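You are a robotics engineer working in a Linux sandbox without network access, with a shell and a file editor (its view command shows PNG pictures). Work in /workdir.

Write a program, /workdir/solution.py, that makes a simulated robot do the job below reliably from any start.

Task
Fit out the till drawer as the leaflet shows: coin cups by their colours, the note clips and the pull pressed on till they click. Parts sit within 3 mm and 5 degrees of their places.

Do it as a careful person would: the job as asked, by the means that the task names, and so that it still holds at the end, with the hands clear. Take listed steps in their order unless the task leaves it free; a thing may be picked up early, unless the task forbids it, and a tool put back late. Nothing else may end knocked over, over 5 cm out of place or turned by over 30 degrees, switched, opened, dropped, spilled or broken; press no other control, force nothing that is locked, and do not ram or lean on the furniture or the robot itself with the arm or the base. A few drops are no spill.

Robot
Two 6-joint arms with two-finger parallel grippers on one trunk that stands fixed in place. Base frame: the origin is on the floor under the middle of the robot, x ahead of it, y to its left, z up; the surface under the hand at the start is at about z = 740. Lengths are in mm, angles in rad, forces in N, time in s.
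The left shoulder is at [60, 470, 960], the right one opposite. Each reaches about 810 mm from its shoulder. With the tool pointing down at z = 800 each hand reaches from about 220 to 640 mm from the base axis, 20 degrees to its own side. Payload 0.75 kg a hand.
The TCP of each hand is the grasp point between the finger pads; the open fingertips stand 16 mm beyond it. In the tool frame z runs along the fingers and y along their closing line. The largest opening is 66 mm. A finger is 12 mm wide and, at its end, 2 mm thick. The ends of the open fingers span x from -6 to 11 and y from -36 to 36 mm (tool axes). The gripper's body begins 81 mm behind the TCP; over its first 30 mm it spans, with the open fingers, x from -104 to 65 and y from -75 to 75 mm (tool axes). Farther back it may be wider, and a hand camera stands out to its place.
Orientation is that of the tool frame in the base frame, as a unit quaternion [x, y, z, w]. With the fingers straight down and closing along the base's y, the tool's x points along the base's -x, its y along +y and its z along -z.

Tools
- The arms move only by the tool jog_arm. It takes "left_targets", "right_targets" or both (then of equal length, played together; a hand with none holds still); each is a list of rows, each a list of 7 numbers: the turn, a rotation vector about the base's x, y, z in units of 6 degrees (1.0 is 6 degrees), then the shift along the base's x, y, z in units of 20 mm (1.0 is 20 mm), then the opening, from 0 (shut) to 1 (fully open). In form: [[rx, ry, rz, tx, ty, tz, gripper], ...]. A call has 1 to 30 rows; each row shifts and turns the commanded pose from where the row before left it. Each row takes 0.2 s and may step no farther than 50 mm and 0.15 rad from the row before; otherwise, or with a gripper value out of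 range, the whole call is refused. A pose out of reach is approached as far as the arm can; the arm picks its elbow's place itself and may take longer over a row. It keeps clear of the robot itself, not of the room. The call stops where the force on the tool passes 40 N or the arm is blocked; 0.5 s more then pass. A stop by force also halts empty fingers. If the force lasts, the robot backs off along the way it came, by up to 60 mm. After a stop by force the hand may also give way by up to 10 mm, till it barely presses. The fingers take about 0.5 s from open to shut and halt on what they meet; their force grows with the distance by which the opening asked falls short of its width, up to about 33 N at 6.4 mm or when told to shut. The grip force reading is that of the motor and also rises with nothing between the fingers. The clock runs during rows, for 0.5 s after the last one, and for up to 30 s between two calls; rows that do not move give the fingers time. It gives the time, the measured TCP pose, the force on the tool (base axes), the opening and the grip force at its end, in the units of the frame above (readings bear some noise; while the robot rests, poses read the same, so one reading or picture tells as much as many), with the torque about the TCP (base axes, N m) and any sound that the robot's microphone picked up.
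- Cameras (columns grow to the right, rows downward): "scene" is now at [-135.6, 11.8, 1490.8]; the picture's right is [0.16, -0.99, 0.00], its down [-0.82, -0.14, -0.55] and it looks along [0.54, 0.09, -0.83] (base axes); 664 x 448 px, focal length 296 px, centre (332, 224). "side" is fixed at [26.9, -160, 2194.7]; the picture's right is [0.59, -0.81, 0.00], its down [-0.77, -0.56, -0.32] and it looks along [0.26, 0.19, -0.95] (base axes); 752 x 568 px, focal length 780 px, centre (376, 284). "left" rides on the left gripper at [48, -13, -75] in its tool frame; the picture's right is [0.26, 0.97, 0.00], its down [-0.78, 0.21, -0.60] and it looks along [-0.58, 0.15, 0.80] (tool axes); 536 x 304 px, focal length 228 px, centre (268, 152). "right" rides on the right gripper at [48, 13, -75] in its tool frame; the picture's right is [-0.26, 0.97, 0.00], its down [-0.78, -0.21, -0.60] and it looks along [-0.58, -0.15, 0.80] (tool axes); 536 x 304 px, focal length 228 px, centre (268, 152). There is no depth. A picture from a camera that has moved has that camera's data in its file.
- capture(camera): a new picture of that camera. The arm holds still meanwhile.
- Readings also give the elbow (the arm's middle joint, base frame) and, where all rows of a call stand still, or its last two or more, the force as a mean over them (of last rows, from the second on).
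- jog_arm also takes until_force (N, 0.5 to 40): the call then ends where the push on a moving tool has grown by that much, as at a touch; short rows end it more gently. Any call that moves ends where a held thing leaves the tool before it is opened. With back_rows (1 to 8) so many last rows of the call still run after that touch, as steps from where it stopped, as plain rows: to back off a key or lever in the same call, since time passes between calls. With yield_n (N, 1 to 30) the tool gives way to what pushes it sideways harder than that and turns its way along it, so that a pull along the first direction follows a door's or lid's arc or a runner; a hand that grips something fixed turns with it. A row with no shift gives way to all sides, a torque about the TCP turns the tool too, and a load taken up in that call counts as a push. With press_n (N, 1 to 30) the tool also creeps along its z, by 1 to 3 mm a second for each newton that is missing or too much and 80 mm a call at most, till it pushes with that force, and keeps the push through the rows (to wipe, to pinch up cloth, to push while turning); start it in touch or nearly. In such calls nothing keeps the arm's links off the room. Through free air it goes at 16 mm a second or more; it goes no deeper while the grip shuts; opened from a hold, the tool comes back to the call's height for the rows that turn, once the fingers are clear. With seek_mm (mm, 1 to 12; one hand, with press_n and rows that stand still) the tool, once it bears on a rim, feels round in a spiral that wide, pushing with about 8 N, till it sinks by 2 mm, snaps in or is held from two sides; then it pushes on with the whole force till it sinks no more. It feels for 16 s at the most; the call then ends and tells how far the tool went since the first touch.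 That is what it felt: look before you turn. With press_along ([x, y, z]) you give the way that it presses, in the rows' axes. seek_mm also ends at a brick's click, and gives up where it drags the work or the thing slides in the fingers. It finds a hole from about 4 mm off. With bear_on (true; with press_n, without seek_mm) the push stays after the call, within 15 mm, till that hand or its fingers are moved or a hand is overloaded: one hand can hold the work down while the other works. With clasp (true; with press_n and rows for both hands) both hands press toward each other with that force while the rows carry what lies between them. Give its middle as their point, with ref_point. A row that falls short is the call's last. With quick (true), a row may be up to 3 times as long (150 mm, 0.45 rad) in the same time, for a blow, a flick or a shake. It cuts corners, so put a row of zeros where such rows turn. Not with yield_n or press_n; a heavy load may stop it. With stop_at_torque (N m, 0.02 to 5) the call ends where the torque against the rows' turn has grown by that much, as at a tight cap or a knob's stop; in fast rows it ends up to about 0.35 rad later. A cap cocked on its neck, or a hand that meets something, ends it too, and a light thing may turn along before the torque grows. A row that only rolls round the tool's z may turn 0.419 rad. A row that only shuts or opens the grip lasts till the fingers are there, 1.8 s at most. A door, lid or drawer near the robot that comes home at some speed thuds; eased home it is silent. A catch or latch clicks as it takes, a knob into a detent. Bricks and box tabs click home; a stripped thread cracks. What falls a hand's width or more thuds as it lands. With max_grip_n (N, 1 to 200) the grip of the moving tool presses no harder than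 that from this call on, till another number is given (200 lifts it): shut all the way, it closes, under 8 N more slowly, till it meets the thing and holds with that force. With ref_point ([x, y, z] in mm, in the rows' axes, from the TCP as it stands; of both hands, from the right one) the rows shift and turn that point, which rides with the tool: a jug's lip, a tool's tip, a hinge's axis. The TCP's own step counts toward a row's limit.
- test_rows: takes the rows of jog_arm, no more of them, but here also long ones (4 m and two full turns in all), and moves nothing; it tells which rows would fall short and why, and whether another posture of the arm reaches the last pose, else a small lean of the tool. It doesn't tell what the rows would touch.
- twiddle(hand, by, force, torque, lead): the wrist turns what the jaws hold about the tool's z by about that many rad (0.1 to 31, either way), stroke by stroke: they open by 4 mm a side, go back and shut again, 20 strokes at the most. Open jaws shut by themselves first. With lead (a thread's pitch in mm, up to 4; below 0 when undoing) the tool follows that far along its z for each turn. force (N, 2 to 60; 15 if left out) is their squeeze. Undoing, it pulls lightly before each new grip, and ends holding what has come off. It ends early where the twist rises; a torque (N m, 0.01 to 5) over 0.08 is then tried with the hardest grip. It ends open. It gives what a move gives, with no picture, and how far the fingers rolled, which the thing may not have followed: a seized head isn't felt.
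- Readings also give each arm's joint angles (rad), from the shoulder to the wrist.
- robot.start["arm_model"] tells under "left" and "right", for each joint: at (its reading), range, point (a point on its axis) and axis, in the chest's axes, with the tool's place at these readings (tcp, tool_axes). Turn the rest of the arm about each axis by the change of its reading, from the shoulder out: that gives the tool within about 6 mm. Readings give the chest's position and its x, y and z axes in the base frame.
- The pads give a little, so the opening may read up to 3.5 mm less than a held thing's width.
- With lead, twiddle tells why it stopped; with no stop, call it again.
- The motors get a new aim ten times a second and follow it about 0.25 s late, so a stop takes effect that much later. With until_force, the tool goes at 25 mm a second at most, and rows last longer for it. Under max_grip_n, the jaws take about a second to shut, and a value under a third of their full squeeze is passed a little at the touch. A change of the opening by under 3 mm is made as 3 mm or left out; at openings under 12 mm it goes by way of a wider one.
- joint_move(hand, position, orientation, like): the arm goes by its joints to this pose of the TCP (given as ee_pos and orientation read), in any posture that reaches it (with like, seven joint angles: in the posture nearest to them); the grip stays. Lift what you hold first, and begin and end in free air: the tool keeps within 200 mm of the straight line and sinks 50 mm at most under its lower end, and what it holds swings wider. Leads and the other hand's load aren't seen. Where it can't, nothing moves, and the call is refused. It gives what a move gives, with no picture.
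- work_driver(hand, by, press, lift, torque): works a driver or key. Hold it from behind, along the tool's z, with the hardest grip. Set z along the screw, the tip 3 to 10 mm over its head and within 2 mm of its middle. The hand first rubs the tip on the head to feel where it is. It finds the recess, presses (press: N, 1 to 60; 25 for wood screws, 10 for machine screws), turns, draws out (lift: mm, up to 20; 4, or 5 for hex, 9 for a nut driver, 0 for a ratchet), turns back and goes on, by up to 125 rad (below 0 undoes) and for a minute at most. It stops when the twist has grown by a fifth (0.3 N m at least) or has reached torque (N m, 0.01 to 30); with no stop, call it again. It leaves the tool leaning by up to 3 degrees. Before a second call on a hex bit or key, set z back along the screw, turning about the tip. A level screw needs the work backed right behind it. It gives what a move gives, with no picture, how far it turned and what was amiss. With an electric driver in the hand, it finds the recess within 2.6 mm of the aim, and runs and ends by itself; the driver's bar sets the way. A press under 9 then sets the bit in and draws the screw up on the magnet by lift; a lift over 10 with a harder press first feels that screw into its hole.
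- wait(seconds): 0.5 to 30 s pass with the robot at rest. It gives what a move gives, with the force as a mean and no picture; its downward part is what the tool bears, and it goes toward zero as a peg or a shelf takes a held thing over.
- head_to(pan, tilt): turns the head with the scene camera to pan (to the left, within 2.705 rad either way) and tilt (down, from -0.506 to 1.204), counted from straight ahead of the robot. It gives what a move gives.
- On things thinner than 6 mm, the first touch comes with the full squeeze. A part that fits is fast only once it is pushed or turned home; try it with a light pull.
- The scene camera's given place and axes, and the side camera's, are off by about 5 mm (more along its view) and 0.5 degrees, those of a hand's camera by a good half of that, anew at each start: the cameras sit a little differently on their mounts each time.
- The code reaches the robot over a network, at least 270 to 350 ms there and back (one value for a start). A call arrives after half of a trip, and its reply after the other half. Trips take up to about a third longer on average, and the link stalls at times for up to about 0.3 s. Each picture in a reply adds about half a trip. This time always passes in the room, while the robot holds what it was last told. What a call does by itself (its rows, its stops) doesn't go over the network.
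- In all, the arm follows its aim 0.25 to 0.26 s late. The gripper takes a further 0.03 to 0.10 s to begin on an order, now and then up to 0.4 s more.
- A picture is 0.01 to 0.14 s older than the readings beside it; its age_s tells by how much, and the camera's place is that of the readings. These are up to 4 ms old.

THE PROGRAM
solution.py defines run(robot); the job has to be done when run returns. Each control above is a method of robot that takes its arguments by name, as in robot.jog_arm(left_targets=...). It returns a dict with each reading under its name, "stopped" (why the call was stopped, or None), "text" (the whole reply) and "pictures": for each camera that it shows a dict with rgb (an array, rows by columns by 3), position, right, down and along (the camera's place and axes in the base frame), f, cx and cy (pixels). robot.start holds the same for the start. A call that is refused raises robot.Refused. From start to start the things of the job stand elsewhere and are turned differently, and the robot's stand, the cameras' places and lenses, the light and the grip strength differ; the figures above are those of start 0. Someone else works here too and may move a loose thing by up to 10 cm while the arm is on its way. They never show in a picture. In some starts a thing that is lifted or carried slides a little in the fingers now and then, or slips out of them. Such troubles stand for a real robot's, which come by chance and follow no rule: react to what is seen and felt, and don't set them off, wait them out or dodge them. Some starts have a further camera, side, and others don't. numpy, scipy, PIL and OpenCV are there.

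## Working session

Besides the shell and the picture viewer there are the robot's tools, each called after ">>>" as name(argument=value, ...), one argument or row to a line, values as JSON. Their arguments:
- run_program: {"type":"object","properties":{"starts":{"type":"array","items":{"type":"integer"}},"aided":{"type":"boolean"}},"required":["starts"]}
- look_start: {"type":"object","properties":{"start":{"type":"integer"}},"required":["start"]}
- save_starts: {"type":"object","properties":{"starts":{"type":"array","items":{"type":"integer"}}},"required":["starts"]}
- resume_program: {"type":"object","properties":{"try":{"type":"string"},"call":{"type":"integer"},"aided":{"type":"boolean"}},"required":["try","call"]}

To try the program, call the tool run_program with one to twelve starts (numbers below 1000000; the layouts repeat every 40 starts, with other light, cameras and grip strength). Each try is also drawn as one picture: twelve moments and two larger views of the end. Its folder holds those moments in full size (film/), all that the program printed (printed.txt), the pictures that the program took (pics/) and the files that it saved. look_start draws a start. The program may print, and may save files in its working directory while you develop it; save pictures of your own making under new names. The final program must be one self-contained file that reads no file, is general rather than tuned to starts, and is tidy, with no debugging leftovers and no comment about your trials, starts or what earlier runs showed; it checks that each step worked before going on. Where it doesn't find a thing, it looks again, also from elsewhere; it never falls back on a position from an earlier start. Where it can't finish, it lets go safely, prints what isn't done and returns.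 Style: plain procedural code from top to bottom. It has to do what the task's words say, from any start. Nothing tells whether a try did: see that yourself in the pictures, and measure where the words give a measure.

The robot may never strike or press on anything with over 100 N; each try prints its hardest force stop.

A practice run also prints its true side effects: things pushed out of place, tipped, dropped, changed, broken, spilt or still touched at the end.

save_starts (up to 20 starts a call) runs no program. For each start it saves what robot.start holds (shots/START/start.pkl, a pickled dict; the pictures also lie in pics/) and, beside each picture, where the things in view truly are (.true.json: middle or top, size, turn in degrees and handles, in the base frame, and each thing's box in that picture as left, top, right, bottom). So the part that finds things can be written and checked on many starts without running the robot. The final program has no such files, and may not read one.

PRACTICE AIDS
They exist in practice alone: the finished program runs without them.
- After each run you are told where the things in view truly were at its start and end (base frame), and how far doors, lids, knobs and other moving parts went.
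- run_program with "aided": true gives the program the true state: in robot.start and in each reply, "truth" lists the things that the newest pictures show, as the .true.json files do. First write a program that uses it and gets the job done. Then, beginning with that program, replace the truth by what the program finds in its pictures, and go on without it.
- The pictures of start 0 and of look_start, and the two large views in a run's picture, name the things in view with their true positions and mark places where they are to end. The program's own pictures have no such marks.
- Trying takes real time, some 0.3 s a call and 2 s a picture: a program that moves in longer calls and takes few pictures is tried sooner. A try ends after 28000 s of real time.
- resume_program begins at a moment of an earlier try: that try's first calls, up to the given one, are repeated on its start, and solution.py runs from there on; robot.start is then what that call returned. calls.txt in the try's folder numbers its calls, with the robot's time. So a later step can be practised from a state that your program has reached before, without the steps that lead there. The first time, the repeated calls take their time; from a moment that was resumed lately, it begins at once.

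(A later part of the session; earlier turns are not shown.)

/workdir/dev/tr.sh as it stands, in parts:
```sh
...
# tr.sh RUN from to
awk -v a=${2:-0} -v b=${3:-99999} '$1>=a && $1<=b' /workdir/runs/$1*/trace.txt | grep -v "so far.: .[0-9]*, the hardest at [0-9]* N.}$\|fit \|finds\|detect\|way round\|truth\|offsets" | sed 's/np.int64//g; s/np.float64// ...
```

```bash
cd /workdir/dev && awk '$1>=560 && $1<=700' ../runs/050_start147/trace.txt | sed 's/np.int64//g; s/np.float64//g' | cut -c1-210
```

```text
564 1180     fit l box  n303 s0.72 w0.64 u1 d0.6 
564 1180     fit l red cup  n136 s0.68 w0.61 u1 d1.3 
566 1183     fit l box  n294 s0.77 w0.70 u2 d0.7 
566 1183     fit l red cup  n131 s0.65 w0.61 u1 d1.1 
568 1187     fit l box  n244 s0.67 w0.59 u1 d0.5 
568 1187     fit l red cup  n141 s0.61 w0.53 u3 d1.0 
568 1187     fit l red cup again n141 s0.62 w0.55 u2 d0.9 
568 1187 RESULT red cup True False [-0.88  0.01  0.01] [-0.79  0.6   0.71]
568 1187     truth after till drawer box [ 1.1 -0.   0.1] -82.0 0
568 1187     truth after long divider [1.2 0.2 1. ] 98.0 0
568 1187     truth after long divider [ 0.5 -0.3  0.9] 98.0 0
568 1187     truth after short divider [ 1.7 -0.5 -1.9] 8.0 0
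568 1187     truth after short divider [0.6 0.4 0.3] 8.0 0
568 1187     truth after short divider [1.1 0.8 0.2] 8.0 0
568 1187     truth after oak front [1.  0.  0.4] -82.0 90
568 1187     truth after coin cup [0.9 0.9 0.5] 98.0 0
568 1187     truth after coin cup [1.5 0.6 0.1] -82.0 0
568 1187     truth after coin cup [1.3 0.9 0.8] 98.0 0
568 1187 STEP 9 yellow cup cpu 49 real 1534
568 1187 pick cost 0.46 ['yellow cup', 'left'] [(265), 13]
570 1192     fit l yellow cup  n154 s0.67 w0.61 u0 d0.5 
572 1194     fit l yellow cup  n168 s0.66 w0.57 u2 d0.6 
575 1200 closed left yellow cup 49 48.2
576 1202 direct [0.99 0.67]
576 1202 change 12.43 6.43
578 1207     fit l box  n290 s0.68 w0.60 u1 d0.3 
578 1207     fit l yellow cup  n175 s0.56 w0.43 u0 d0.5 
578 1207     fit l yellow cup again n175 s0.56 w0.43 u0 d0.5 
578 1207     fit l yellow cup again n175 s0.56 w0.43 u0 d0.7 
580 1210     fit l box  n246 s0.70 w0.62 u0 d0.3 
580 1210     fit l yellow cup  n175 s0.57 w0.44 u0 d0.1 
580 1210     fit l yellow cup again n175 s0.57 w0.44 u0 d0.1 
580 1210     fit l yellow cup again n175 s0.57 w0.44 u0 d0.1 
580 1210 doubt 0.38
582 1213     fit l box  n247 s0.71 w0.60 u1 d0.5 
582 1213     fit l yellow cup  n175 s0.56 w0.43 u0 d0.0 
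582 1213     fit l yellow cup again n175 s0.56 w0.43 u0 d0.1 
582 1213     fit l yellow cup again n175 s0.56 w0.43 u0 d0.1 
582 1213 aim [ 3.76 -1.02 42.21] [ 3.99 -0.77 42.46]
584 1217     fit l box  n240 s0.70 w0.61 u0 d0.2 
584 1217     fit l yellow cup  n175 s0.56 w0.45 u0 d0.0 
584 1217     fit l yellow cup again n175 s0.56 w0.45 u0 d0.0 
584 1217     fit l yellow cup again n175 s0.54 w0.43 u0 d0.3 
584 1217 aim [ 0.71 -1.89 40.36] [ 1.3  -1.73 40.84]
586 1220     fit l box  n238 s0.72 w0.64 u0 d0.3 
586 1220 aim [ 3.58  2.11 45.66] [ 3.88  2.43 46.07]
588 1223     fit l box  n237 s0.70 w0.62 u0 d0.2 
588 1223 aim [ 4.45  0.37 43.32] [ 4.77  0.49 43.69]
588 1223     truth before till drawer box [1.1 0.2 0.1] -82.0 0
588 1223     truth before long divider [1.1 0.4 1. ] 98.0 0
588 1223     truth before long divider [ 0.4 -0.1  0.9] 98.0 0
588 1223     truth before short divider [ 1.6 -0.2 -1.9] 8.0 0
588 1223     truth before short divider [0.5 0.6 0.3] 8.0 0
588 1223     truth before short divider [1.  1.  0.2] 8.0 0
588 1223     truth before oak front [0.9 0.2 0.4] -82.0 90
588 1223     truth before coin cup [0.8 1.1 0.5] 98.0 0
588 1223     truth before coin cup [1.4 0.8 0.1] -82.0 0
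588 1223     truth before coin cup [1.2 1.2 0.8] 98.0 0
588 1223     truth before coin cup [1.  0.1 0.7] 98.0 0
591 1238 pressed 31.2 [0.4, -0.4, 2.2]
592 1238     fit l box  n231 s0.70 w0.57 u0 d0.1 
592 1238     fit l yellow cup  n157 s0.55 w0.43 u0 d0.2 
592 1238     fit l yellow cup again n157 s0.54 w0.43 u0 d0.2 
592 1238     fit l yellow cup again n157 s0.55 w0.43 u0 d0.2 
592 1238 height [-0.25  0.   30.8 ] [ 0.14  0.11 31.06]
592 1238     truth pressed till drawer box [1.  0.3 0.1] -82.0 0
592 1238     truth pressed long divider [1.1 0.4 1. ] 98.0 0
592 1238     truth pressed long divider [ 0.4 -0.   0.9] 98.0 0
592 1238     truth pressed short divider [ 1.6 -0.2 -1.9] 8.0 0
592 1238     truth pressed short divider [0.5 0.7 0.3] 8.0 0
592 1238     truth pressed short divider [1.  1.1 0.2] 8.0 0
592 1238     truth pressed oak front [0.9 0.3 0.4] -82.0 90
592 1238     truth pressed coin cup [0.8 1.2 0.5] 98.0 0
592 1238     truth pressed coin cup [1.3 0.9 0.1] -82.0 0
592 1238     truth pressed coin cup [1.1 1.2 0.8] 98.0 0
592 1238     truth pressed coin cup [1.  0.7 0.1] 98.0 1
596 1255 pressed 17.31 [0.4, -1.7, 0.8]
597 1255     fit l box  n198 s0.74 w0.65 u0 d0.2 
597 1255     fit l yellow cup  n151 s0.54 w0.45 u0 d0.0 
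597 1255     fit l yellow cup again n151 s0.53 w0.44 u0 d0.0 
597 1255     fit l yellow cup again n151 s0.54 w0.45 u0 d0.0 
597 1255 height [-0.23 -0.72 17.37] [ 0.19 -0.53 17.62]
597 1255     truth pressed till drawer box [1.1 0.3 0.1] -82.0 0
597 1255     truth pressed long divider [1.1 0.5 1. ] 98.0 0
597 1255     truth pressed long divider [0.4 0.9 0.9] 98.0 0
597 1255     truth pressed short divider [ 1.7 -0.2 -1.9] 8.0 0
597 1255     truth pressed short divider [0.5 0.6 0.3] 8.0 0
597 1255     truth pressed short divider [1.  1.  0.2] 8.0 0
597 1255     truth pressed oak front [0.9 0.3 0.4] -82.0 90
597 1255     truth pressed coin cup [0.9 1.2 0.5] 98.0 0
597 1255     truth pressed coin cup [1.5 0.9 0.1] -82.0 0
597 1255     truth pressed coin cup [1.3 1.2 0.8] 98.0 0
597 1255     truth pressed coin cup [0.4 0.6 0.7] 98.0 0
599 1259 pressed 2.63 [-0.4, 0.2, 2.5]
600 1259     fit l box  n123 s0.68 w0.58 u0 d0.2 
600 1259     fit l yellow cup  n140 s0.60 w0.47 u0 d0.5 
600 1259     fit l yellow cup again n140 s0.60 w0.47 u0 d0.6 
600 1259     fit l yellow cup again n140 s0.60 w0.47 u0 d0.4 
600 1259 height [-1.42 -0.91  1.65] [-0.59 -0.6   2.17]
600 1259     truth pressed till drawer box [1.2 0.1 0.1] -82.0 0
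600 1259     truth pressed long divider [1.3 0.4 1. ] 98.0 0
600 1259     truth pressed long divider [0.6 0.8 0.9] 98.0 0
600 1259     truth pressed short divider [ 1.9 -0.3 -1.9] 8.0 0
600 1259     truth pressed short divider [0.5 0.5 0.3] 8.0 0
600 1259     truth pressed short divider [1.2 0.9 0.2] 8.0 0
600 1259     truth pressed oak front [1.1 0.3 0.4] -82.0 90
600 1259     truth pressed coin cup [1.1 1.1 0.5] 98.0 0
600 1259     truth pressed coin cup [1.8 0.9 0.1] -82.0 0
600 1259     truth pressed coin cup [1.5 1.2 0.8] 98.0 0
600 1259     truth pressed coin cup [1.3 1.5 0.1] 97.0 0
605 1265     fit l box  n310 s0.64 w0.51 u2 d0.5 
605 1265     fit l box again n312 s0.65 w0.52 u1 d0.6 
605 1265     fit l yellow cup  n134 s0.63 w0.57 u6 d2.1 
605 1265 RESULT yellow cup True False [-0.92 -0.93 -1.44] [-0.47  1.04  0.8 ]
605 1265     truth after till drawer box [1.2 0.6 0.1] -82.0 0
605 1265     truth after long divider [1.3 0.8 1. ] 98.0 0
605 1265     truth after long divider [0.6 1.3 0.9] 98.0 0
605 1265     truth after short divider [ 1.8  0.2 -1.9] 8.0 0
605 1265     truth after short divider [0.6 1.  0.3] 8.0 0
605 1265     truth after short divider [1.2 1.4 0.2] 8.0 0
605 1265     truth after oak front [1.1 0.7 0.4] -82.0 90
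605 1265     truth after coin cup [1.  1.6 0.5] 98.0 0
605 1265     truth after coin cup [1.6 1.3 0.1] -82.0 0
605 1265     truth after coin cup [1.4 1.6 0.8] 98.0 0
605 1265     truth after coin cup [ 2.1  0.7 -0.1] 98.0 0
605 1265 STEP 10 yellow cup cpu 51 real 1646
605 1265 pick cost 1.92 ['yellow cup', 'left'] [(266), 13]
607 1270     fit l yellow cup  n138 s0.66 w0.62 u1 d0.2 
609 1273     fit l yellow cup  n145 s0.65 w0.61 u1 d0.5 
612 1279 closed left yellow cup 49 48.2
613 1281 direct [ inf 1.36]
613 1281 change 13.69 7.96
615 1285     fit l box  n182 s0.68 w0.62 u2 d0.6 
615 1285     fit l yellow cup  n148 s0.44 w0.40 u0 d0.7 
615 1285     fit l yellow cup again n148 s0.45 w0.40 u0 d0.7 
615 1285     fit l yellow cup again n148 s0.43 w0.37 u0 d0.7 
617 1287     fit l yellow cup  n147 s0.43 w0.41 u1 d0.1 
617 1287     fit l yellow cup again n147 s0.43 w0.42 u0 d0.2 
617 1287     fit l yellow cup again n147 s0.46 w0.45 u1 d1.1 
617 1287 doubt 0.7
619 1293     fit r box  n295 s0.69 w0.57 u1 d1.0 
619 1293     fit r yellow cup  n127 s0.60 w0.56 u1 d0.5 
619 1293     fit r yellow cup again n128 s0.61 w0.57 u1 d0.8 
619 1293 doubt 0.56
621 1296     fit l yellow cup  n148 s0.46 w0.41 u0 d0.1 
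621 1296     fit l yellow cup again n148 s0.46 w0.41 u0 d0.1 
621 1296     fit l yellow cup again n149 s0.44 w0.37 u0 d0.2 
622 1296     fit r box  n291 s0.69 w0.62 u2 d0.5 
622 1296     fit r yellow cup  n128 s0.57 w0.54 u0 d0.1 
622 1296     fit r yellow cup again n128 s0.58 w0.55 u0 d0.3 
622 1296     fit r yellow cup again n127 s0.58 w0.54 u0 d0.4 
622 1296 aim [ 7.61 -0.71 41.19] [ 8.08 -0.23 41.46]
624 1300     fit l yellow cup  n147 s0.45 w0.42 u0 d0.0 
624 1300     fit l yellow cup again n147 s0.45 w0.42 u0 d0.1 
624 1300     fit l yellow cup again n147 s0.46 w0.43 u1 d1.1 
625 1300     fit r box  n297 s0.70 w0.62 u0 d0.2 
625 1300     fit r yellow cup  n126 s0.53 w0.48 u1 d0.3 
625 1300     fit r yellow cup again n125 s0.54 w0.48 u0 d0.4 
625 1300     fit r yellow cup again n125 s0.54 w0.48 u0 d0.6 
625 1300 aim [ 6.31  1.66 45.06] [ 6.63  2.   45.59]
627 1304 aim [ 5.7   1.47 42.41] [ 5.89  1.57 42.63]
629 1307 aim [ 7.13  0.28 44.48] [ 7.38  0.41 44.57]
629 1307     truth before till drawer box [ 0.6 -0.3  0.2] -82.0 0
629 1307     truth before long divider [ 0.7 -0.2  1. ] 98.0 0
629 1307     truth before long divider [-0.   0.3  0.9] 98.0 0
629 1307     truth before short divider [ 1.2 -0.8 -1.9] 8.0 0
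629 1307     truth before short divider [0.1 0.1 0.3] 8.0 0
629 1307     truth before short divider [0.6 0.5 0.2] 8.0 0
629 1307     truth before oak front [ 0.5 -0.3  0.4] -82.0 90
629 1307     truth before coin cup [0.4 0.6 0.5] 98.0 0
629 1307     truth before coin cup [0.9 0.3 0.1] -82.0 0
629 1307     truth before coin cup [0.7 0.6 0.8] 98.0 0
629 1307     truth before coin cup [1.  1.3 0.8] -82.0 1
629 1307     truth before coin cup [ 1.6 -0.2 -0.2] 98.0 0
632 1322 pressed 29.47 [0.6, -2.4, 1.9]
633 1322     fit l yellow cup  n145 s0.47 w0.44 u0 d0.6 
633 1322     fit l yellow cup again n140 s0.47 w0.44 u1 d1.0 
633 1322     fit l yellow cup again n140 s0.47 w0.45 u0 d1.0 
634 1322     fit r box  n288 s0.68 w0.60 u0 d0.3 
634 1322     fit r yellow cup  n127 s0.54 w0.51 u1 d0.4 
634 1322     fit r yellow cup again n127 s0.54 w0.51 u0 d0.5 
634 1322     fit r yellow cup again n127 s0.56 w0.51 u0 d1.2 
634 1322 height [ 2.49 -0.07 29.38] [ 2.82  0.26 29.85]
634 1322     truth pressed till drawer box [ 0.6 -0.6  0.2] -82.0 0
634 1322     truth pressed long divider [ 0.7 -0.5  1. ] 98.0 0
634 1322     truth pressed long divider [-0.1  0.1  0.9] 98.0 0
634 1322     truth pressed short divider [ 1.1 -1.  -1.9] 8.0 0
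634 1322     truth pressed short divider [ 0.1 -0.2  0.3] 8.0 0
634 1322     truth pressed short divider [0.5 0.2 0.2] 8.0 0
634 1322     truth pressed oak front [ 0.5 -0.6  0.4] -82.0 90
634 1322     truth pressed coin cup [0.3 0.3 0.5] 98.0 0
634 1322     truth pressed coin cup [0.9 0.  0.1] -82.0 0
634 1322     truth pressed coin cup [0.7 0.3 0.8] 98.0 0
634 1322     truth pressed coin cup [1.1 0.5 0.9] -82.0 1
634 1322     truth pressed coin cup [ 1.5 -0.5 -0.2] 98.0 0
638 1340 pressed 16.14 [1.4, -1.2, 2.0]
639 1340     fit l yellow cup  n138 s0.44 w0.39 u0 d0.2 
639 1340     fit l yellow cup again n140 s0.49 w0.45 u1 d1.0 
639 1340     fit l yellow cup again n140 s0.49 w0.45 u0 d1.0 
640 1340     fit r box  n270 s0.71 w0.61 u0 d0.2 
640 1340     fit r yellow cup  n110 s0.54 w0.49 u1 d0.4 
640 1340     fit r yellow cup again n109 s0.55 w0.50 u1 d0.9 
640 1340     fit r yellow cup again n110 s0.56 w0.51 u1 d1.6 
640 1340 height [-1.24  1.09 15.26] [-0.96  1.27 15.38]
640 1340     truth pressed till drawer box [ 0.8 -0.7  0.2] -82.0 0
640 1340     truth pressed long divider [ 0.8 -0.6  1. ] 98.0 0
640 1340     truth pressed long divider [ 0.1 -0.   0.9] 98.0 0
640 1340     truth pressed short divider [ 1.2 -1.1 -1.9] 8.0 0
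640 1340     truth pressed short divider [ 0.3 -0.3  0.3] 8.0 0
640 1340     truth pressed short divider [0.7 0.1 0.2] 8.0 0
640 1340     truth pressed oak front [ 0.6 -0.8  0.4] -82.0 90
640 1340     truth pressed coin cup [0.5 0.2 0.5] 98.0 0
640 1340     truth pressed coin cup [ 0.9 -0.1  0.1] -82.0 0
640 1340     truth pressed coin cup [0.8 0.2 0.8] 98.0 0
640 1340     truth pressed coin cup [0.9 1.2 0.6] -82.0 1
640 1340     truth pressed coin cup [ 1.7 -0.6 -0.2] 98.0 0
642 1344 pressed 2.78 [0.0, -1.4, 1.8]
643 1344     fit l yellow cup  n148 s0.44 w0.39 u1 d0.4 
643 1344     fit l yellow cup again n148 s0.49 w0.40 u1 d0.9 
643 1344     fit l yellow cup again n148 s0.48 w0.40 u0 d0.9 
644 1344     fit r box  n264 s0.70 w0.61 u0 d0.1 
644 1344     fit r yellow cup  n111 s0.57 w0.49 u1 d0.6 
644 1344     fit r yellow cup again n112 s0.59 w0.52 u2 d1.3 
644 1344     fit r yellow cup again n103 s0.59 w0.54 u1 d2.8 
644 1344 height [-2.19  0.49  1.66] [-1.1   0.73  2.49]
644 1344     truth pressed till drawer box [ 0.8 -0.6  0.2] -82.0 0
644 1344     truth pressed long divider [ 0.8 -0.5  1. ] 98.0 0
644 1344     truth pressed long divider [ 0.1 -0.9  0.9] 98.0 0
644 1344     truth pressed short divider [ 1.3 -1.1 -1.9] 8.0 0
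644 1344     truth pressed short divider [ 0.3 -0.2  0.3] 8.0 0
644 1344     truth pressed short divider [ 0.7 -0.8  0.2] 8.0 1
644 1344     truth pressed oak front [ 0.6 -0.6  0.4] -82.0 90
644 1344     truth pressed coin cup [0.5 0.3 0.5] 98.0 0
644 1344     truth pressed coin cup [ 1.  -0.   0.1] -82.0 0
644 1344     truth pressed coin cup [0.8 0.3 0.8] 98.0 0
644 1344     truth pressed coin cup [1.2 0.8 0.3] -82.0 2
644 1344     truth pressed coin cup [ 1.7 -0.5 -0.3] 98.0 0
649 1351     fit l box  n171 s0.69 w0.59 u2 d1.0 
649 1351     fit l yellow cup  n135 s0.69 w0.63 u3 d1.2 
652 1359     fit l box  n172 s0.73 w0.66 u1 d0.5 
652 1359     fit l yellow cup  n132 s0.60 w0.53 u1 d2.0 
652 1359     fit l yellow cup again n134 s0.63 w0.57 u2 d1.9 
654 1362     fit l yellow cup  n137 s0.52 w0.43 u2 d0.5 
654 1362     fit l yellow cup again n123 s0.60 w0.50 u3 d1.0 
654 1362     fit l yellow cup again n105 s0.64 w0.59 u3 d8.7 
654 1362 RESULT yellow cup True False [ 0.81 -0.52 -9.35] [ 3.    0.18 -8.31]
654 1362     truth after till drawer box [ 0.8 -0.3  0.1] -82.0 0
654 1362     truth after long divider [ 0.9 -0.2  1. ] 98.0 0
654 1362     truth after long divider [ 0.2 -0.7  0.9] 98.0 0
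654 1362     truth after short divider [ 1.4 -0.8 -1.9] 8.0 0
654 1362     truth after short divider [0.3 0.  0.3] 8.0 0
654 1362     truth after short divider [ 0.8 -0.6  0.2] 8.0 0
654 1362     truth after oak front [ 0.7 -0.3  0.4] -82.0 90
654 1362     truth after coin cup [0.6 0.6 0.5] 98.0 0
654 1362     truth after coin cup [1.2 0.3 0.1] -82.0 0
654 1362     truth after coin cup [0.9 0.6 0.8] 98.0 0
654 1362     truth after coin cup [ 0.9 -1.6 -8.6] -83.0 0
654 1362     truth after coin cup [ 1.8 -0.2 -0.3] 98.0 0
654 1362 pick cost inf ['yellow cup', 'left'] [(0), 13]
654 1362 TROUBLE no way to take a yellow cup and get it to its place
657 1367     fit l yellow cup  n107 s0.58 w0.55 u1 d1.0 
657 1367     fit l yellow cup again n107 s0.58 w0.55 u0 d1.1 
657 1367 MARK NUDGE [-98. -21.   0.] 0.0
668 1404     fit s box  n273 s0.10 w0.06 u0 d0.2 BAD
668 1404     fit s box again n270 s0.11 w0.07 u1 d0.5 BAD
668 1404     fit s box again n300 s0.22 w0.15 u7 d17.2 BAD
668 1404   finds scene {}
670 1409     fit l box  n382 s0.10 w0.02 u2 d1.3 BAD
670 1409     fit l box again n379 s0.13 w0.02 u2 d2.1 BAD
670 1409     fit l box again n413 s0.21 w0.10 u9 d12.8 BAD
670 1409     fit l rack  n93 s0.80 w0.78 u0 d0.1 
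670 1409   finds left {}
670 1409   finds left {'yellow cup': [0.57, 0.54, 0.47, 0.45]}
670 1409     fit l yellow cup  n82 s0.60 w0.50 u0 d0.7 
670 1409     fit l yellow cup again n75 s0.62 w0.55 u4 d10.0 
670 1409     fit l yellow cup again n81 s0.60 w0.51 u0 d0.3 
670 1409   way round yellow cup [0.] [0.]
670 1409   detect yellow cup 0.54 [367.  55. 811.] True
672 1414     fit l box  n379 s0.10 w0.03 u1 d0.9 BAD
672 1414     fit l box again n379 s0.10 w0.04 u0 d1.1 BAD
672 1414     fit l box again n418 s0.16 w0.13 u5 d9.7 BAD
672 1414     fit l yellow cup  n137 s0.19 w0.14 u1 d0.3 BAD
672 1414     fit l yellow cup again n135 s0.21 w0.15 u2 d0.5 BAD
672 1414     fit l yellow cup again n137 s0.33 w0.23 u7 d9.4 BAD
672 1414   unconfirmed yellow cup False 0.28
672 1414   finds left {'yellow cup': [0.46, 0.46, 0.42, 0.37]}
672 1414     fit l yellow cup  n69 s0.51 w0.45 u1 d5.4 
672 1414     fit l yellow cup again n70 s0.47 w0.40 u0 d6.7 
672 1414     fit l yellow cup again n70 s0.49 w0.42 u1 d6.6 
672 1414   way round yellow cup [0.] [0.]
672 1414   detect yellow cup 0.46 [350.  50. 798.] True
674 1419     fit l box  n325 s0.08 w0.03 u1 d0.9 BAD
674 1419     fit l box again n325 s0.08 w0.03 u1 d1.5 BAD
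674 1419     fit l box again n300 s0.23 w0.09 u7 d12.0 BAD
674 1419     fit l yellow cup  n150 s0.20 w0.14 u5 d1.4 BAD
674 1419     fit l yellow cup again n149 s0.33 w0.22 u5 d6.3 BAD
674 1419     fit l yellow cup again n153 s0.39 w0.27 u3 d6.9 BAD
674 1419   unconfirmed yellow cup False 0.35
674 1419   finds left {'yellow cup': [0.59, 0.5, 0.43, 0.42]}
674 1419     fit l yellow cup  n58 s0.69 w0.64 u0 d0.5 
674 1419   way round yellow cup [0.] [0.]
674 1419   detect yellow cup 0.59 [368.  40. 807.] True
676 1423     fit l box  n352 s0.06 w0.04 u1 d0.6 BAD
676 1423     fit l box again n359 s0.07 w0.05 u1 d1.0 BAD
676 1423     fit l box again n379 s0.17 w0.07 u4 d7.9 BAD
676 1423     fit l yellow cup  n111 s0.14 w0.09 u0 d0.6 BAD
676 1423     fit l yellow cup again n109 s0.30 w0.19 u13 d10.1 BAD
676 1423     fit l yellow cup again n62 s0.41 w0.34 u10 d14.9 BAD
676 1423   unconfirmed yellow cup False 0.25
678 1426     fit l box  n362 s0.07 w0.02 u0 d0.5 BAD
678 1426     fit l box again n364 s0.08 w0.02 u2 d1.9 BAD
678 1426     fit l box again n413 s0.21 w0.20 u7 d13.5 BAD
678 1426     fit l rail  n33 s0.84 w0.83 u1 d1.3 
678 1426     fit l rack  n122 s0.74 w0.71 u2 d1.3 
678 1426     fit l note clip  n82 s0.70 w0.65 u0 d0.2 
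678 1426     fit l note clip  n29 s0.84 w0.84 u1 d0.5 
678 1426     fit l note clip  n74 s0.79 w0.78 u0 d0.2 
678 1426   finds left {}
678 1426   finds left {'yellow cup': [0.62, 0.53, 0.5, 0.44]}
678 1426     fit l yellow cup  n56 s0.66 w0.64 u0 d0.9 
678 1426   way round yellow cup [0.] [0.]
678 1426   detect yellow cup 0.62 [356.  51. 806.] True
680 1431     fit l box  n391 s0.11 w0.02 u2 d1.2 BAD
680 1431     fit l box again n392 s0.12 w0.02 u2 d2.4 BAD
680 1431     fit l box again n409 s0.20 w0.13 u5 d11.0 BAD
680 1431     fit l yellow cup  n69 s0.21 w0.19 u1 d1.5 BAD
680 1431     fit l yellow cup again n63 s0.31 w0.29 u4 d5.7 BAD
680 1431     fit l yellow cup again n84 s0.42 w0.37 u3 d6.7 
680 1431   way round yellow cup [-1.5] [-1.5]
680 1431   unconfirmed yellow cup True 0.26
680 1431   finds left {'yellow cup': [0.34, 0.06, 0.06, 0.0]}
682 1436     fit l rail  n59 s0.81 w0.75 u2 d1.7 
682 1436     fit l yellow cup  n135 s0.71 w0.64 u2 d0.7 
682 1436     fit l grey cup  n112 s0.75 w0.67 u0 d0.2 
682 1436     fit l note clip  n39 s0.75 w0.74 u2 d0.5 
682 1436     fit l note clip  n94 s0.72 w0.71 u1 d0.2 
682 1436     fit l note clip  n100 s0.80 w0.78 u1 d0.4 
682 1436     fit l pull  n138 s0.66 w0.64 u0 d0.5 
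682 1436   finds left {}
682 1436   finds left {'yellow cup': [0.24, 0.22, 0.15, 0.13]}
684 1440     fit l rail  n41 s0.80 w0.77 u4 d1.8 
684 1440     fit l grey cup  n164 s0.72 w0.67 u0 d0.2 
684 1440     fit l grey cup  n147 s0.73 w0.66 u1 d0.6 
684 1440     fit l note clip  n32 s0.75 w0.68 u0 d0.1 
684 1440     fit l note clip  n26 s0.65 w0.58 u1 d0.2 
684 1440     fit l note clip  n131 s0.80 w0.78 u1 d0.4 
684 1440     fit l pull  n184 s0.64 w0.54 u1 d0.8 
684 1440   finds left {}
684 1440   finds left {'yellow cup': []}
686 1442     fit l rail  n43 s0.76 w0.67 u0 d0.4 
686 1442     fit l grey cup  n128 s0.69 w0.58 u2 d0.6 
686 1442     fit l note clip  n82 s0.76 w0.74 u0 d0.3 
686 1442     fit l note clip  n149 s0.69 w0.65 u1 d0.3 
686 1442   finds left {}
686 1442   finds left {'yellow cup': []}
688 1446     fit l box  n102 s0.02 w0.01 u0 d0.5 BAD
688 1446     fit l box again n102 s0.03 w0.02 u0 d0.8 BAD
688 1446     fit l box again n77 s0.15 w0.08 u4 d11.5 BAD
688 1446     fit l rail  n57 s0.85 w0.85 u1 d1.2 
688 1446     fit l yellow cup  n145 s0.69 w0.64 u0 d0.1 
688 1446     fit l grey cup  n119 s0.79 w0.76 u0 d0.2 
688 1446     fit l note clip  n69 s0.75 w0.70 u0 d0.2 
688 1446     fit l note clip  n96 s0.80 w0.78 u0 d0.2 
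688 1446     fit l note clip  n81 s0.76 w0.75 u0 d0.1 
688 1446   finds left {}
688 1446   finds left {'yellow cup': []}
690 1450     fit l box  n70 s0.17 w0.13 u1 d1.3 BAD
690 1450     fit l box again n74 s0.18 w0.14 u1 d1.9 BAD
690 1450     fit l box again n42 s0.38 w0.29 u8 d14.9 BAD
690 1450     fit l rail  n101 s0.83 w0.82 u2 d0.9 
690 1450     fit l note clip  n142 s0.79 w0.78 u0 d0.2 
690 1450     fit l note clip  n111 s0.77 w0.74 u1 d0.3 
690 1450     fit l note clip  n152 s0.78 w0.75 u0 d0.1 
690 1450     fit l note clip  n134 s0.72 w0.66 u4 d0.6 
690 1450   finds left {}
690 1450   finds left {'yellow cup': [0.08, 0.06, 0.06, 0.06]}
692 1453     fit l box  n323 s0.04 w0.02 u0 d0.5 BAD
692 1453     fit l box again n320 s0.04 w0.02 u1 d1.3 BAD
692 1453     fit l box again n330 s0.16 w0.04 u7 d11.2 BAD
692 1453     fit l rail  n57 s0.69 w0.43 u0 d0.4 
692 1453     fit l rail again n59 s0.67 w0.42 u0 d0.5 
692 1453     fit l rail again n67 s0.55 w0.20 u2 d9.3 BAD
692 1453     fit l grey cup  n93 s0.63 w0.52 u0 d0.3 
692 1453     fit l grey cup again n93 s0.63 w0.52 u0 d0.3 
692 1453     fit l note clip  n132 s0.75 w0.65 u0 d0.1 
692 1453     fit l note clip  n94 s0.80 w0.77 u0 d0.1 
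692 1453     fit l note clip  n174 s0.78 w0.76 u1 d0.2 
692 1453   finds left {}
692 1453   finds left {'yellow cup': [0.49, 0.45, 0.4, 0.34]}
692 1453     fit l yellow cup  n47 s0.53 w0.48 u2 d11.4 
692 1453     fit l yellow cup again n47 s0.52 w0.47 u1 d11.7 
692 1453     fit l yellow cup again n47 s0.51 w0.46 u1 d11.4 
692 1453   way round yellow cup [-4.6] [-4.6]
692 1453     fit l yellow cup  n85 s0.50 w0.48 u0 d0.6 
692 1453     fit l yellow cup again n86 s0.54 w0.51 u1 d0.5 
692 1453     fit l yellow cup again n85 s0.52 w0.49 u1 d0.5 
692 1453   way round yellow cup [8.8] [8.8]
692 1453   detect yellow cup 0.45 [355.   0. 760.] True
695 1462     fit r box  n381 s0.07 w0.03 u0 d0.4 BAD
695 1462     fit r box again n377 s0.07 w0.04 u0 d0.8 BAD
695 1462     fit r box again n388 s0.07 w0.05 u4 d11.5 BAD
695 1462     fit r yellow cup  n149 s0.12 w0.10 u0 d0.5 BAD
695 1462     fit r yellow cup again n150 s0.12 w0.10 u0 d0.4 BAD
695 1462     fit r yellow cup again n77 s0.17 w0.12 u14 d22.5 BAD
695 1462   unconfirmed yellow cup False 0.11
695 1462   finds right {'yellow cup': [0.56, 0.47, 0.46, 0.35]}
695 1462     fit r yellow cup  n73 s0.59 w0.55 u0 d0.7 
695 1462     fit r yellow cup again n99 s0.56 w0.50 u1 d9.3 
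695 1462   way round yellow cup [-0.4] [-0.4]
695 1462   detect yellow cup 0.56 [345.   9. 815.] True
697 1466     fit r box  n277 s0.10 w0.05 u0 d0.3 BAD
697 1466     fit r box again n277 s0.10 w0.07 u0 d0.6 BAD
697 1466     fit r box again n334 s0.24 w0.13 u9 d12.7 BAD
697 1466     fit r yellow cup  n128 s0.36 w0.30 u4 d1.2 BAD
697 1466     fit r yellow cup again n129 s0.39 w0.32 u3 d1.7 BAD
697 1466     fit r yellow cup again n140 s0.35 w0.28 u1 d4.8 BAD
697 1466   way round yellow cup [-2.3] [-2.7]
697 1466     fit r yellow cup  n73 s0.43 w0.31 u6 d1.5 BAD
697 1466     fit r yellow cup again n74 s0.46 w0.36 u3 d1.6 
697 1466     fit r yellow cup again n86 s0.50 w0.32 u14 d18.0 
697 1466   way round yellow cup [2.] [2.]
697 1466   unconfirmed yellow cup False 0.36
697 1466   finds right {'yellow cup': [0.47, 0.47, 0.38, 0.33]}
697 1466     fit r yellow cup  n83 s0.57 w0.41 u0 d2.4 
697 1466     fit r yellow cup again n72 s0.57 w0.43 u0 d2.3 
697 1466     fit r yellow cup again n71 s0.58 w0.42 u0 d1.9 
697 1466   way round yellow cup [0.] [0.]
697 1466   detect yellow cup 0.47 [354.   2. 795.] True
699 1471     fit r box  n211 s0.14 w0.03 u5 d2.1 BAD
699 1471     fit r box again n208 s0.17 w0.04 u5 d3.6 BAD
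699 1471     fit r box again n228 s0.24 w0.06 u4 d9.4 BAD
699 1471     fit r yellow cup  n117 s0.16 w0.11 u1 d1.0 BAD
699 1471     fit r yellow cup again n117 s0.20 w0.14 u3 d3.1 BAD
699 1471     fit r yellow cup again n130 s0.66 w0.54 u30 d20.0 
699 1471   way round yellow cup [0.] [0.]
699 1471   confirmed yellow cup 0.6
699 1471 pick cost 7.74 ['yellow cup', 'right'] [(37), 13]
```

```bash
cd /workdir && cat src/11_kinds.py src/10_look.py
```

```text
# ---------------------------------------------------------------- the kinds of things, and how a hand can hold them

PAD, TIP = np.array([2.3, 0, 11]), np.array([2.6, 0, 16])
PASSING, SETTING_DOWN, HOPELESS, RUN_UP = 6., 6., 40., 27.


def grasps_on(shape, sites):
    """All ways to pinch a shape. A site is (point between the pads, closing direction, width, cost)."""
    rows = []
    for point, across, width, cost in sites:
        base = shift(*point)
        base[:3, :3] = Rotation.align_vectors([across], [[0, 1, 0]])[0].as_matrix()
        rows += [(base @ spin(Y, lean) @ spin(Z, turn) @ shift(*-PAD), width, cost)
                 for lean in np.arange(0, 360, 15) * DEG for turn in (0, np.pi)]
    frames, widths, costs = map(np.array, zip(*rows))
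    clear = np.all([hand_room(arm, frames, widths + 2, [(shape, np.eye(4))], 2, -np.inf) > .5 for arm in world.arms], 0)
    return Record(frames=frames[clear], widths=widths[clear], costs=costs[clear])


def make_kind(name, shape, sites=(), turns=(np.eye(4),), landings=(), alike=(), unlike=(), **more):
    """turns: the ways it can be set on the table, the usual ones first. landings: more ways in which it may end a fall.
    homes: the frames it can have in its holder. crossing: how high it meets a second edge, and the twists to weave by there.
    Turned by a frame in alike it is the same; by one in unlike it only looks much the same."""
    traits = dict(usual=1, plain=True, force=200, holder=None, least=16, sure=.42, fair=.38, push=12, crossing=None, snaps=False,
                  yaws=(-np.pi, np.pi), leeway=spread_of((6, 6, .5), (.4, .4, min(8, 300 / shape.radius))))
    return Record(name=name, shape=shape, grasps=grasps_on(shape, sites) if sites else None, unlike=unlike,
                  rests=[resting(shape, turn) for turn in turns], landings=[resting(shape, turn) for turn in landings],
                  alike=np.array([np.eye(4), *alike]), **{**traits, **more})


def make_kinds():
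    ex, ey, ez = np.eye(3)
    upright, half = [np.eye(4)], [spin(axis, np.pi) for axis in (X, Y, Z)]
    flat, aside = ([spin(axis, s * np.pi / 2) for s in (-1, 1)] for axis in (X, Y))

    swing = [(0, .5, 0, 0, 0, 0), (.65, 0, 0, 0, 0, 1 / 160), (.2, 0, 0, 0, 0, 0)]
    sway = [(.45, 0, 0, 0, 0, 0), (0, .5, 0, 0, 0, 0), (0, 0, 0, 0, 0, .003)]

    def board(name, shape, spots, turns, **more):
        _, thick, tall = shape.high - shape.low
        sites = [((x, 0, s * (tall / 2 - 9)), ey, round(thick), (x / 70) ** 2) for x in spots for s in (-1, 1)]
        sites += [((x, s * (5 - thick / 4), 0), ez, tall, 2 + (x / 70) ** 2) for x in spots for s in (-1, 1)]
        homes = np.array([shift(0, y, 4 + tall / 2) @ turn for y in np.arange(-170, 171, 2) for turn in upright + half[2:]])
        pokes = [((x, 0, tall / 2), np.pi / 2) for x in spots]
        return make_kind(name, shape, sites, turns, holder='rack', homes=homes, pokes=pokes,
                         leeway=spread_of((5, 5, 2), (1, 1, 2)), **more)

    walls = [((x, 111, 34), ey, 10, 0) for x in (-130, -88, -56, -16, 16, 56, 88, 130)] + [((0, 111, 40), ey, 10, 1)]
    walls += [((x, y, 44), ex, 11, 0) for x in (-146.5, 146.5) for y in (-91, -53, -5, 40, 85)]
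    kinds = [make_kind('box', box_shape(), walls, least=60, fair=.47, leeway=spread_of((7, 7, .1), (.03, .03, 2))),
             make_kind('leaflet', leaflet_shape(), yaws=(-2.1, -1), sure=.35, leeway=spread_of((10, 10, .5), (.4, .6, 3))),
             make_kind('rack', rack_shape(), sure=.22), make_kind('rail', rail_shape(), sure=.35),
             board('long divider', divider_shape(290, SHORT_SLOTS, 1, 'walnut'), (-96, -48, -18, 18, 48, 96), flat,
                   landings=upright + half[:1], alike=half[2:], unlike=half[:1], usual=0, entry=46, guided=40, push=0),
             board('short divider', divider_shape(208, (-87, -31), -1, 'birch'), (-59, -10, 20, 50, 78), flat,
                   landings=upright + half[:1], unlike=half, usual=0, entry=34, guided=30, crossing=(13, swing)),
             board('front', front_shape(), (-90, -45, 0, 45, 90), upright + flat, unlike=half[2:], entry=46, guided=40)]
    sites = [(np.multiply(point, s), *more) for s in (-1, 1) for point, *more in
             [((0, 0, 14.5), ey, 49, 0), ((0, 0, 13.5), ex, 32, .5), ((12, 0, 0), ey, 49, 2), ((0, 19, 0), ex, 32, 2),
              ((16, 0, 0), ey, 49, 4)]]
    pokes = [((0, 23 * s, 20), np.pi / 2) for s in (-1, 1)] + [((14.5 * s, 0, 20), 0) for s in (-1, 1)]
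    kinds += [make_kind(colour + ' cup', cup_shape(colour), sites, upright + [flat[0], aside[0], half[0]], alike=half[2:],
                        unlike=half[:1], entry=40, guided=37, crossing=(26, sway), pokes=pokes, force=15, push=0, plain=colour != 'grey')
              for colour in ('red', 'yellow', 'grey')]
    sites = [((0, 0, 14.3), ex, 20, 1.5), ((0, 0, 13.3), ey, 16.4, 0), ((0, 0, 16), ey, 16.4, 2),
             ((0, 0, -10.5), ey, 16.4, 4), ((0, 0, 6), ex, 20, 2), ((0, 5, 3), ez, 27, 4)]
    sites += [((0, y, z), across, width, 2) for y, z in [(-36, -8.3), (-60, -18.3)] for across, width in [(ex, 16.2), ((0, -.385, .923), 2.7)]]
    kinds.append(make_kind('note clip', clip_shape(), sites, aside + [spin(X, -12.5 * DEG), spin(X, 155 * DEG)], holder='rail',
                           homes=np.array([shift(x, 0, 27.3) @ turn for x in np.arange(-100, 101, 2) for turn in upright + half[2:]]),
                           landings=flat[:1], usual=2, plain=False, entry=10.5, guided=7.5, crossing=(7, sway),
                           pokes=[((0, 0, 16.5), yaw) for yaw in (0, np.pi / 2)], push=28, snaps=True))
    sites = [((x, -10, z), ey, 10, abs(x) / 10) for x in (-7, 0, 7) for z in (-6, 6)]
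    sites += [((x, -7, 0), ez, 15.6, 2 + abs(x) / 20) for x in (-30, 0, 30)] + [((x, 4.5, 0), ex, 12, 3) for x in (-24, 24)]
    kinds.append(make_kind('pull', pull_shape(), sites, upright + flat[1:], alike=half[1:2], entry=8, guided=5, push=0, snaps=True))
    return {kind.name: kind for kind in kinds}


def list_places():
    """The leaflet's steps: which kind of part goes where in the box, and along which way.
    Cups come in on a slant, down to a bend. That sets the first of two against its wall, and the second beside this mate.
    The pull leans out a little, which keeps the inner finger off the front."""
    ex, ey, ez = np.eye(3)
    places = []

    def add(name, M, way=-ez, wall=0 * ex, beyond=0 * ex, bend=0, mate=None):
        kind = world.kinds[name]
        setting = SETTING_DOWN + 3 * (1 - np.eye(2))[:, None] + 6 * (np.arange(len(kind.rests)) >= kind.usual)[:, None]
        places.append(Record(number=len(places), kind=kind, M=M, way=way, wall=wall, beyond=beyond, aim=beyond, bend=bend, mate=mate,
                             part=None, clicks=0, done=False, tries=0, box_tries=0, passing=np.full(2, PASSING), setting=setting))

    for y in LONG_SLOTS[::-1]:
        add('long divider', shift(0, y, FLOOR + 13))
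    for x in SHORT_SLOTS:
        add('short divider', shift(x, 6, FLOOR + 13) @ spin(Z, np.pi / 2))
    add('front', shift(0, FRONT_SLOT, FLOOR + 23))
    for k, colour in enumerate(3 * ['red'] + 3 * ['yellow'] + 2 * ['grey']):
        side = -1 if k < 6 else 1
        add(colour + ' cup', shift(NOTCHES[k // 2] + side * (16.5, -16.5)[k % 2], np.mean(LONG_SLOTS), FLOOR + 20),
            wall=side * ex, beyond=(2.3, .4)[k % 2] * side * ex, bend=(9, 28)[k % 2], mate=(None, places[-1])[k % 2])
    for x in NOTCHES:
        add('note clip', shift(x, 111, 36))
    add('pull', shift(0, FRONT_SLOT, FLOOR + 23) @ spin(X, 3 * DEG) @ shift(y=-13), ey)
    return places


def add_thing(kind):
    return add_node(kind.name, None, None, spread_of(0, 0), kind.shape, kind=kind, seen=None, last=None,
                    misses=0, inspected=False, leads=np.zeros(0))
# ---------------------------------------------------------------- looking for things and at things

def snap(camera):
    reply = world.robot.capture(camera=camera.name)
    shot, arm = reply['pictures'][camera.name], camera.parent
    camera.pic = picture(shot)
    dev_snap(camera, reply)  # dev
    if arm:
        arm.q = sharpen(arm.side, arm.q, arm.lens, shot['position'])
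        imagine(arm)
    return shot


def quality(fit):
    return 0 if fit is None or fit.count <= 16 or fit.surprise > 40 else (fit.score + fit.weakest) / 2


def seated_spread(place, depth):
    """The spread of a part that is guided in its place but may stand that far out; and the frame that it is counted in."""
    along, radius = np.abs(place.way), place.kind.shape.radius
    tilts = np.minimum(np.where(along, 40, 57 * depth) / radius, 4)
    return spread_of(np.where(along, depth, .5 + 2 * np.abs(place.wall) * (place.mate is None)), tilts), pose(world.box) @ shift(*place.M[:3, 3])


def leeway(thing):
    """How a thing may have shifted unseen: a spread, and the frame that it is counted in."""
    arm = arm_of(thing)
    if arm:
        return spread_of((7, .2, 7), (.3, 8, .3)), arm.M @ shift(*PAD)
    if thing.parent is world.box:
        return next(seated_spread(place, 6) for place in world.places if place.part is thing)
    return free_play(thing.kind, pose(thing)), None


def best_fit(camera, thing):
    """Fits the thing where it is expected. Where that goes badly it looks wider, and then whether the thing has shifted."""
    fit = match(camera, thing)
    if fit is None or fit.count <= thing.kind.least:
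        return None
    dev_fit(camera, thing, fit)  # dev

    def bettered(spread):
        again = max((match(camera, thing, spread=spread) for _ in range(2)), key=quality)
        dev_fit(camera, thing, again, 'again')  # dev
        return again if quality(again) > max(quality(fit) + .06, thing.kind.fair) and again.count > .6 * fit.count else None

    if quality(fit) < .58:
        fit = bettered(3 * relation(thing, camera)[1]) or fit
    if quality(fit) < .56 or fit.surprise > 20:
        kept = world.cov.copy()
        loosen(thing, *leeway(thing))
        shifted = bettered(None)
        if shifted:
            return shifted
        world.cov = kept
    return fit


def own_edges(edges, rival):
    """Which of the edge points lie on no edge of the rival."""
    apart = edges.pixels[:, None] - rival.pixels
    return ~((np.abs((apart * rival.normal).sum(2)) < 2) & (norm(apart, axis=2) < 20) & (np.abs(edges.normal @ rival.normal.T) > .85)).any(1)


def turn_round(camera, thing, M):
    """Weighs frame M against those that look much the same, by the edges in which they differ. True if one of them wins."""
    exact, leads = spread_of(.05, .02), []
    for turn in thing.kind.unlike:
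        fits = [match(camera, thing, M @ T, exact) for T in (np.eye(4), turn)]
        if None in fits:
            return False
        leads.append(np.subtract(*[(a.trust - .35)[own_edges(a.edges, b.edges)].sum() for a, b in (fits, fits[::-1])]))
    thing.leads = thing.leads + np.array(leads)
    dev_note('  way round', thing.name, np.round(leads, 1), np.round(thing.leads, 1))  # dev
    if thing.leads.min() > -2.5:
        return False
    turn = thing.kind.unlike[thing.leads.argmin()]
    change = np.eye(len(world.cov))
    change[thing.slot, thing.slot] = adjoint(inv(turn))
    thing.M, thing.leads, world.cov = thing.M @ turn, 0 * thing.leads, change @ world.cov @ change.T
    return True


def certainty(thing):
    """By how much the thing's way round leads over the others."""
    return thing.leads.min(initial=np.inf)


def follow(camera, thing):
    """Learns the thing's place from the last picture. True if it is seen, False if it is gone, None if that can't be told."""
    fit = best_fit(camera, thing)
    for _ in range(2):
        if fit and fit.score > .35 and camera.parent and certainty(thing) < 15 and turn_round(camera, thing, pose(thing) @ frame_of(fit.twist)):
            fit = best_fit(camera, thing)
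        else:
            break
    thing.quality = quality(fit)
    if thing.quality > thing.kind.fair:
        learn(thing, camera, fit)
        return True
    return False if fit and fit.count > 2 * thing.kind.least else None


def look(camera, *things):
    """Takes a picture and follows the box and the things in it. Tells whether the last of them is seen."""
    snap(camera)
    seen = None
    for thing in [world.box] * (known(world.box) and all(thing is not world.box for thing in things)) + list(things):
        seen = thing.seen = follow(camera, thing)
    dev_done(camera)  # dev
    return seen


def detect(camera, things):
    """Looks in the last picture for those of the things whose place isn't known, and gives the ones found.
    The surest finds are taken first."""
    missing = [thing for thing in dict(zip(map(id, things), things)).values() if thing.M is None]
    samples = list({thing.name: thing for thing in missing}.values()) * (1 if camera.parent else 2)
    finds = [(*find, thing.kind) for thing in samples for find in judge_all(camera, thing)]
    dev_note('  finds', camera.name, {n.name: sorted([round(float(f[0]), 2) for f in finds if f[2].name == n.name])[:-5:-1] for n in missing})  # dev
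    for score, M, kind in sorted(finds, key=lambda find: -find[0]):
        thing = next((thing for thing in missing if thing.kind is kind and thing.M is None), None)
        if thing is None or score < kind.sure - .06 * (camera.parent is None):
            continue
        points, taken = apply(M, kind.shape.inner), [t for t in world.fixtures + world.parts if known(t) and t.name != kind.holder]
        if np.mean(room_around(points, [(t.shape, pose(t)) for t in taken], 5, -np.inf) < 4) > (.2 if kind.grasps else .5):
            continue
        put(thing, None, M, free_play(kind, M) + spread_of((6, 6, 0), (0, 0, 1)))
        thing.leads, thing.doubts = np.zeros(len(kind.unlike)), 0
        thing.seen = follow(camera, thing)
        dev_note('  detect', thing.name, round(score, 2), M[:3, 3].round(), thing.seen)  # dev
        if not thing.seen and kind.grasps:
            thing.M = None
    dev_done(camera)  # dev
    return list(filter(known, missing))


def corner_doubt(thing, spread, weights=np.eye(3)):
    """How unsure the thing's worst corner is in its worst direction."""
    slopes = [weights @ adjoint(shift(*-corner))[:3] for corner in (thing.shape.low, thing.shape.high)]
    return max(np.linalg.eigvalsh(J @ spread @ J.T)[-1] for J in slopes) ** .5


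def view_gain(camera, things):
    """How much a picture would tell about the things."""
    view, gain = inv(pose(camera)), 0
    for thing in things:
        M = view @ pose(thing)
        others = neighbours(camera, thing, M)
        edges = visible_edges(camera.pic, thing.shape, M, others, view[:3, Z])
        info = edges.slope.T @ edges.slope / (4 + len(edges.index) / 30) * (len(edges.index) > 1.5 * thing.kind.least)
        before = relation(thing, camera)[1] + spread_of(.3, .2)
        after = inv(inv(before) + info)
        gain += np.linalg.slogdet(before @ inv(after))[1] / 2 + 6 * np.log(corner_doubt(thing, before) / corner_doubt(thing, after))
        if certainty(thing) < 4:
            rival = visible_edges(camera.pic, thing.shape, M @ thing.kind.unlike[thing.leads.argmin()], others, view[:3, Z])
            gain += min(own_edges(edges, rival).sum() + own_edges(rival, edges).sum(), 40) / 4
    return gain


def views_of(arm, target, distance, field):
    """Tool frames from which the hand's camera sees a point within a field between the fingers, and their costs."""
    count = 2500
    turns, aims = rng.uniform(-np.pi, np.pi, (2, count)), rng.uniform([-field, -.3, 1], [field, field - .25, 1], (count, 3))
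    frames = spin(Z, turns[0]) @ spin(Y, np.pi - rng.uniform(0, 1.1, count)) @ spin(Z, turns[1])
    spots = apply(arm.camera.M, aims * rng.uniform(.8, 1.3, (count, 1)) * distance)
    rays = unit(apply(frames, (spots - arm.camera.M[:3, 3])[:, None])[:, 0])
    frames[:, :3, 3] = target - apply(frames, spots[:, None])[:, 0]
    away = np.abs(backward(arm.side, frames) - arm.q).max(1)
    costs = np.where(rays[:, Z] < -.45, .4 * strain(arm, frames) + .7 * away + rays[:, Z], np.inf)
    best = cheapest(costs + rng.uniform(0, 8, count), 80)
    return frames[best], costs[best]


def go_and_see(target, things=(), arms=None, distance=170, margin=22):
    """Brings the camera of a free hand to where it sees the most of the things. Gives that camera."""
    choices = []
    for arm in arms or [arm for arm in world.arms if not arm.held]:
        frames, costs = views_of(arm, target, distance, .4 if things else .1)
        if len(frames) == 0:
            continue
        arm.opening, was = 66., arm.opening
        clear = arm_room(arm, backward(arm.side, frames), margin + 1) > margin
        arm.opening = was
        for M, cost in list(zip(frames[clear], costs[clear]))[:20]:
            imagine(arm, M)
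            choices.append((cost + arm.parked - view_gain(arm.camera, things), arm, M))
        imagine(arm)
    if not choices:
        if distance > 330:
            raise Trouble('no place to look from')
        return go_and_see(target, things, arms, 1.3 * distance, margin)
    _, arm, M = min(choices, key=lambda choice: choice[0])
    if not other(arm).held:
        park(other(arm))
    arm.opening = 66.
    travel(arm, M)
    return arm.camera


def inspect(thing, *also):
    """Looks at a thing from a good place."""
    camera = go_and_see(apply(pose(thing), thing.shape.middle), [thing, *also], distance=130 + .4 * thing.shape.radius)
    return look(camera, *also, thing)


def confirm(part):
    """Looks from close by at a part that seems to be found. If it is not there, that picture is searched for it."""
    for tries_left in (2, 1, 0):
        try:
            camera = go_and_see(apply(pose(part), part.shape.middle), [part], distance=150 + .5 * part.shape.radius, margin=45)
        except Trouble:
            break
        if look(camera, part) and judge(camera, part, pose(part))[0] > part.kind.sure - .05:
            dev_note('  confirmed', part.name, judge(camera, part, pose(part))[0])  # dev
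            part.doubts = -1
            return
        dev_note('  unconfirmed', part.name, part.seen, judge(camera, part, pose(part))[0])  # dev
        part.M = None
        if not (tries_left and detect(camera, [part])):
            break
    part.M = None


def in_sight(camera, points):
    """Which of the points the last picture shows from near enough, and clear of its rim and the fingers."""
    local = apply(inv(pose(camera)), points)
    clear = cv2.erode(colour_map(camera, 'open'), np.ones((51, 51)), borderValue=0)
    return (local[:, Z] > 0) & (norm(local, axis=1) < 370) & (sample(clear, project(camera.pic, local)) > .5)


def explore(*spots):
    """Looks at the first of the spots for all that is missing. Gives the spots that are still to be seen."""
    spots = np.array(spots)
    unseen = norm(spots - spots[0], axis=1) > 60
    try:
        camera = go_and_see(spots[0], distance=235, margin=55)
    except Trouble:
        return spots[unseen]
    review(camera)
    unseen &= ~in_sight(camera, spots)
    detect(camera, [world.box, *world.fixtures])
    for part in detect(camera, world.parts):
        if world.begun or not part.kind.plain or part.quality < .55:
            confirm(part)
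    return spots[unseen]


def loose_parts():
    return [part for part in world.parts if part.M is not None and part.parent is None]


def strays():
    return [part for part in loose_parts() if in_box(apply(pose(part), part.shape.skin)).any()]


def review(camera):
    """Takes a picture and checks all the loose parts that it shows. What is missed more often than seen is gone."""
    things = loose_parts()
    look(camera, *filter(known, world.fixtures[1:]), *things)
    for thing in things:
        thing.doubts = max(thing.doubts + {True: -1, False: 1, None: 0}[thing.seen], -1)
        if thing.doubts > 0:
            dev_note('  gone', thing.name)  # dev
            lose(thing)


def find_lost():
    """Looks for what has gone missing since the last search."""
    if not known(world.box):
        search([world.box])
    if not known(world.box):
        raise Trouble('the box was not found')
    if world.unsought:
        search(world.parts)


def search(things):
    """Finds the things whose place isn't known: with the head's camera, then with the hands' all over the table."""
    for arm in world.arms:
        park(arm)
    look(world.scene)
    detect(world.scene, [thing for thing in things if thing.kind.plain and not may_be_perched(thing.kind)])
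    missing = {thing.name: thing.kind for thing in things if thing.M is None}
    hints = [suggest(world.scene, kind) for kind in missing.values()]
    spots = [thing.last[:3, 3] * [1, 1, 0] + [0, 0, TABLE] for thing in things if thing.M is None and thing.last is not None]
    spots += [frames[k][:3, 3] for k in range(6) for frames in hints if k < len(frames)]
    spots += [(x, y, TABLE) for y in range(540, -541, -180) for x in (280, 460, 640)]
    spots = np.vstack([spots, rng.uniform([200, -650, TABLE], [750, 650, TABLE], (400, 3))])
    spots = spots[over_table(spots) > -world.overhang / 2]
    while len(spots) and not all(map(known, things)):
        spots = explore(*spots)
    world.unsought = False


def take_stock():
    """Makes sure of all the loose parts. What no hand's camera has seen, or the head's camera misses now, is looked at."""
    for arm in world.arms:
        park(arm)
    look(world.scene, *loose_parts())
    for part in loose_parts():
        part.doubts = max(part.doubts, 0 if part.seen is False else -1)
    for searches_left in (2, 1, 0):
        for part in loose_parts():
            if known(part) and part.doubts >= 0:
                explore(pose(part)[:3, 3])
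        if all(map(known, world.fixtures + world.parts)) or not searches_left:
            break
        search(world.fixtures + world.parts)
```

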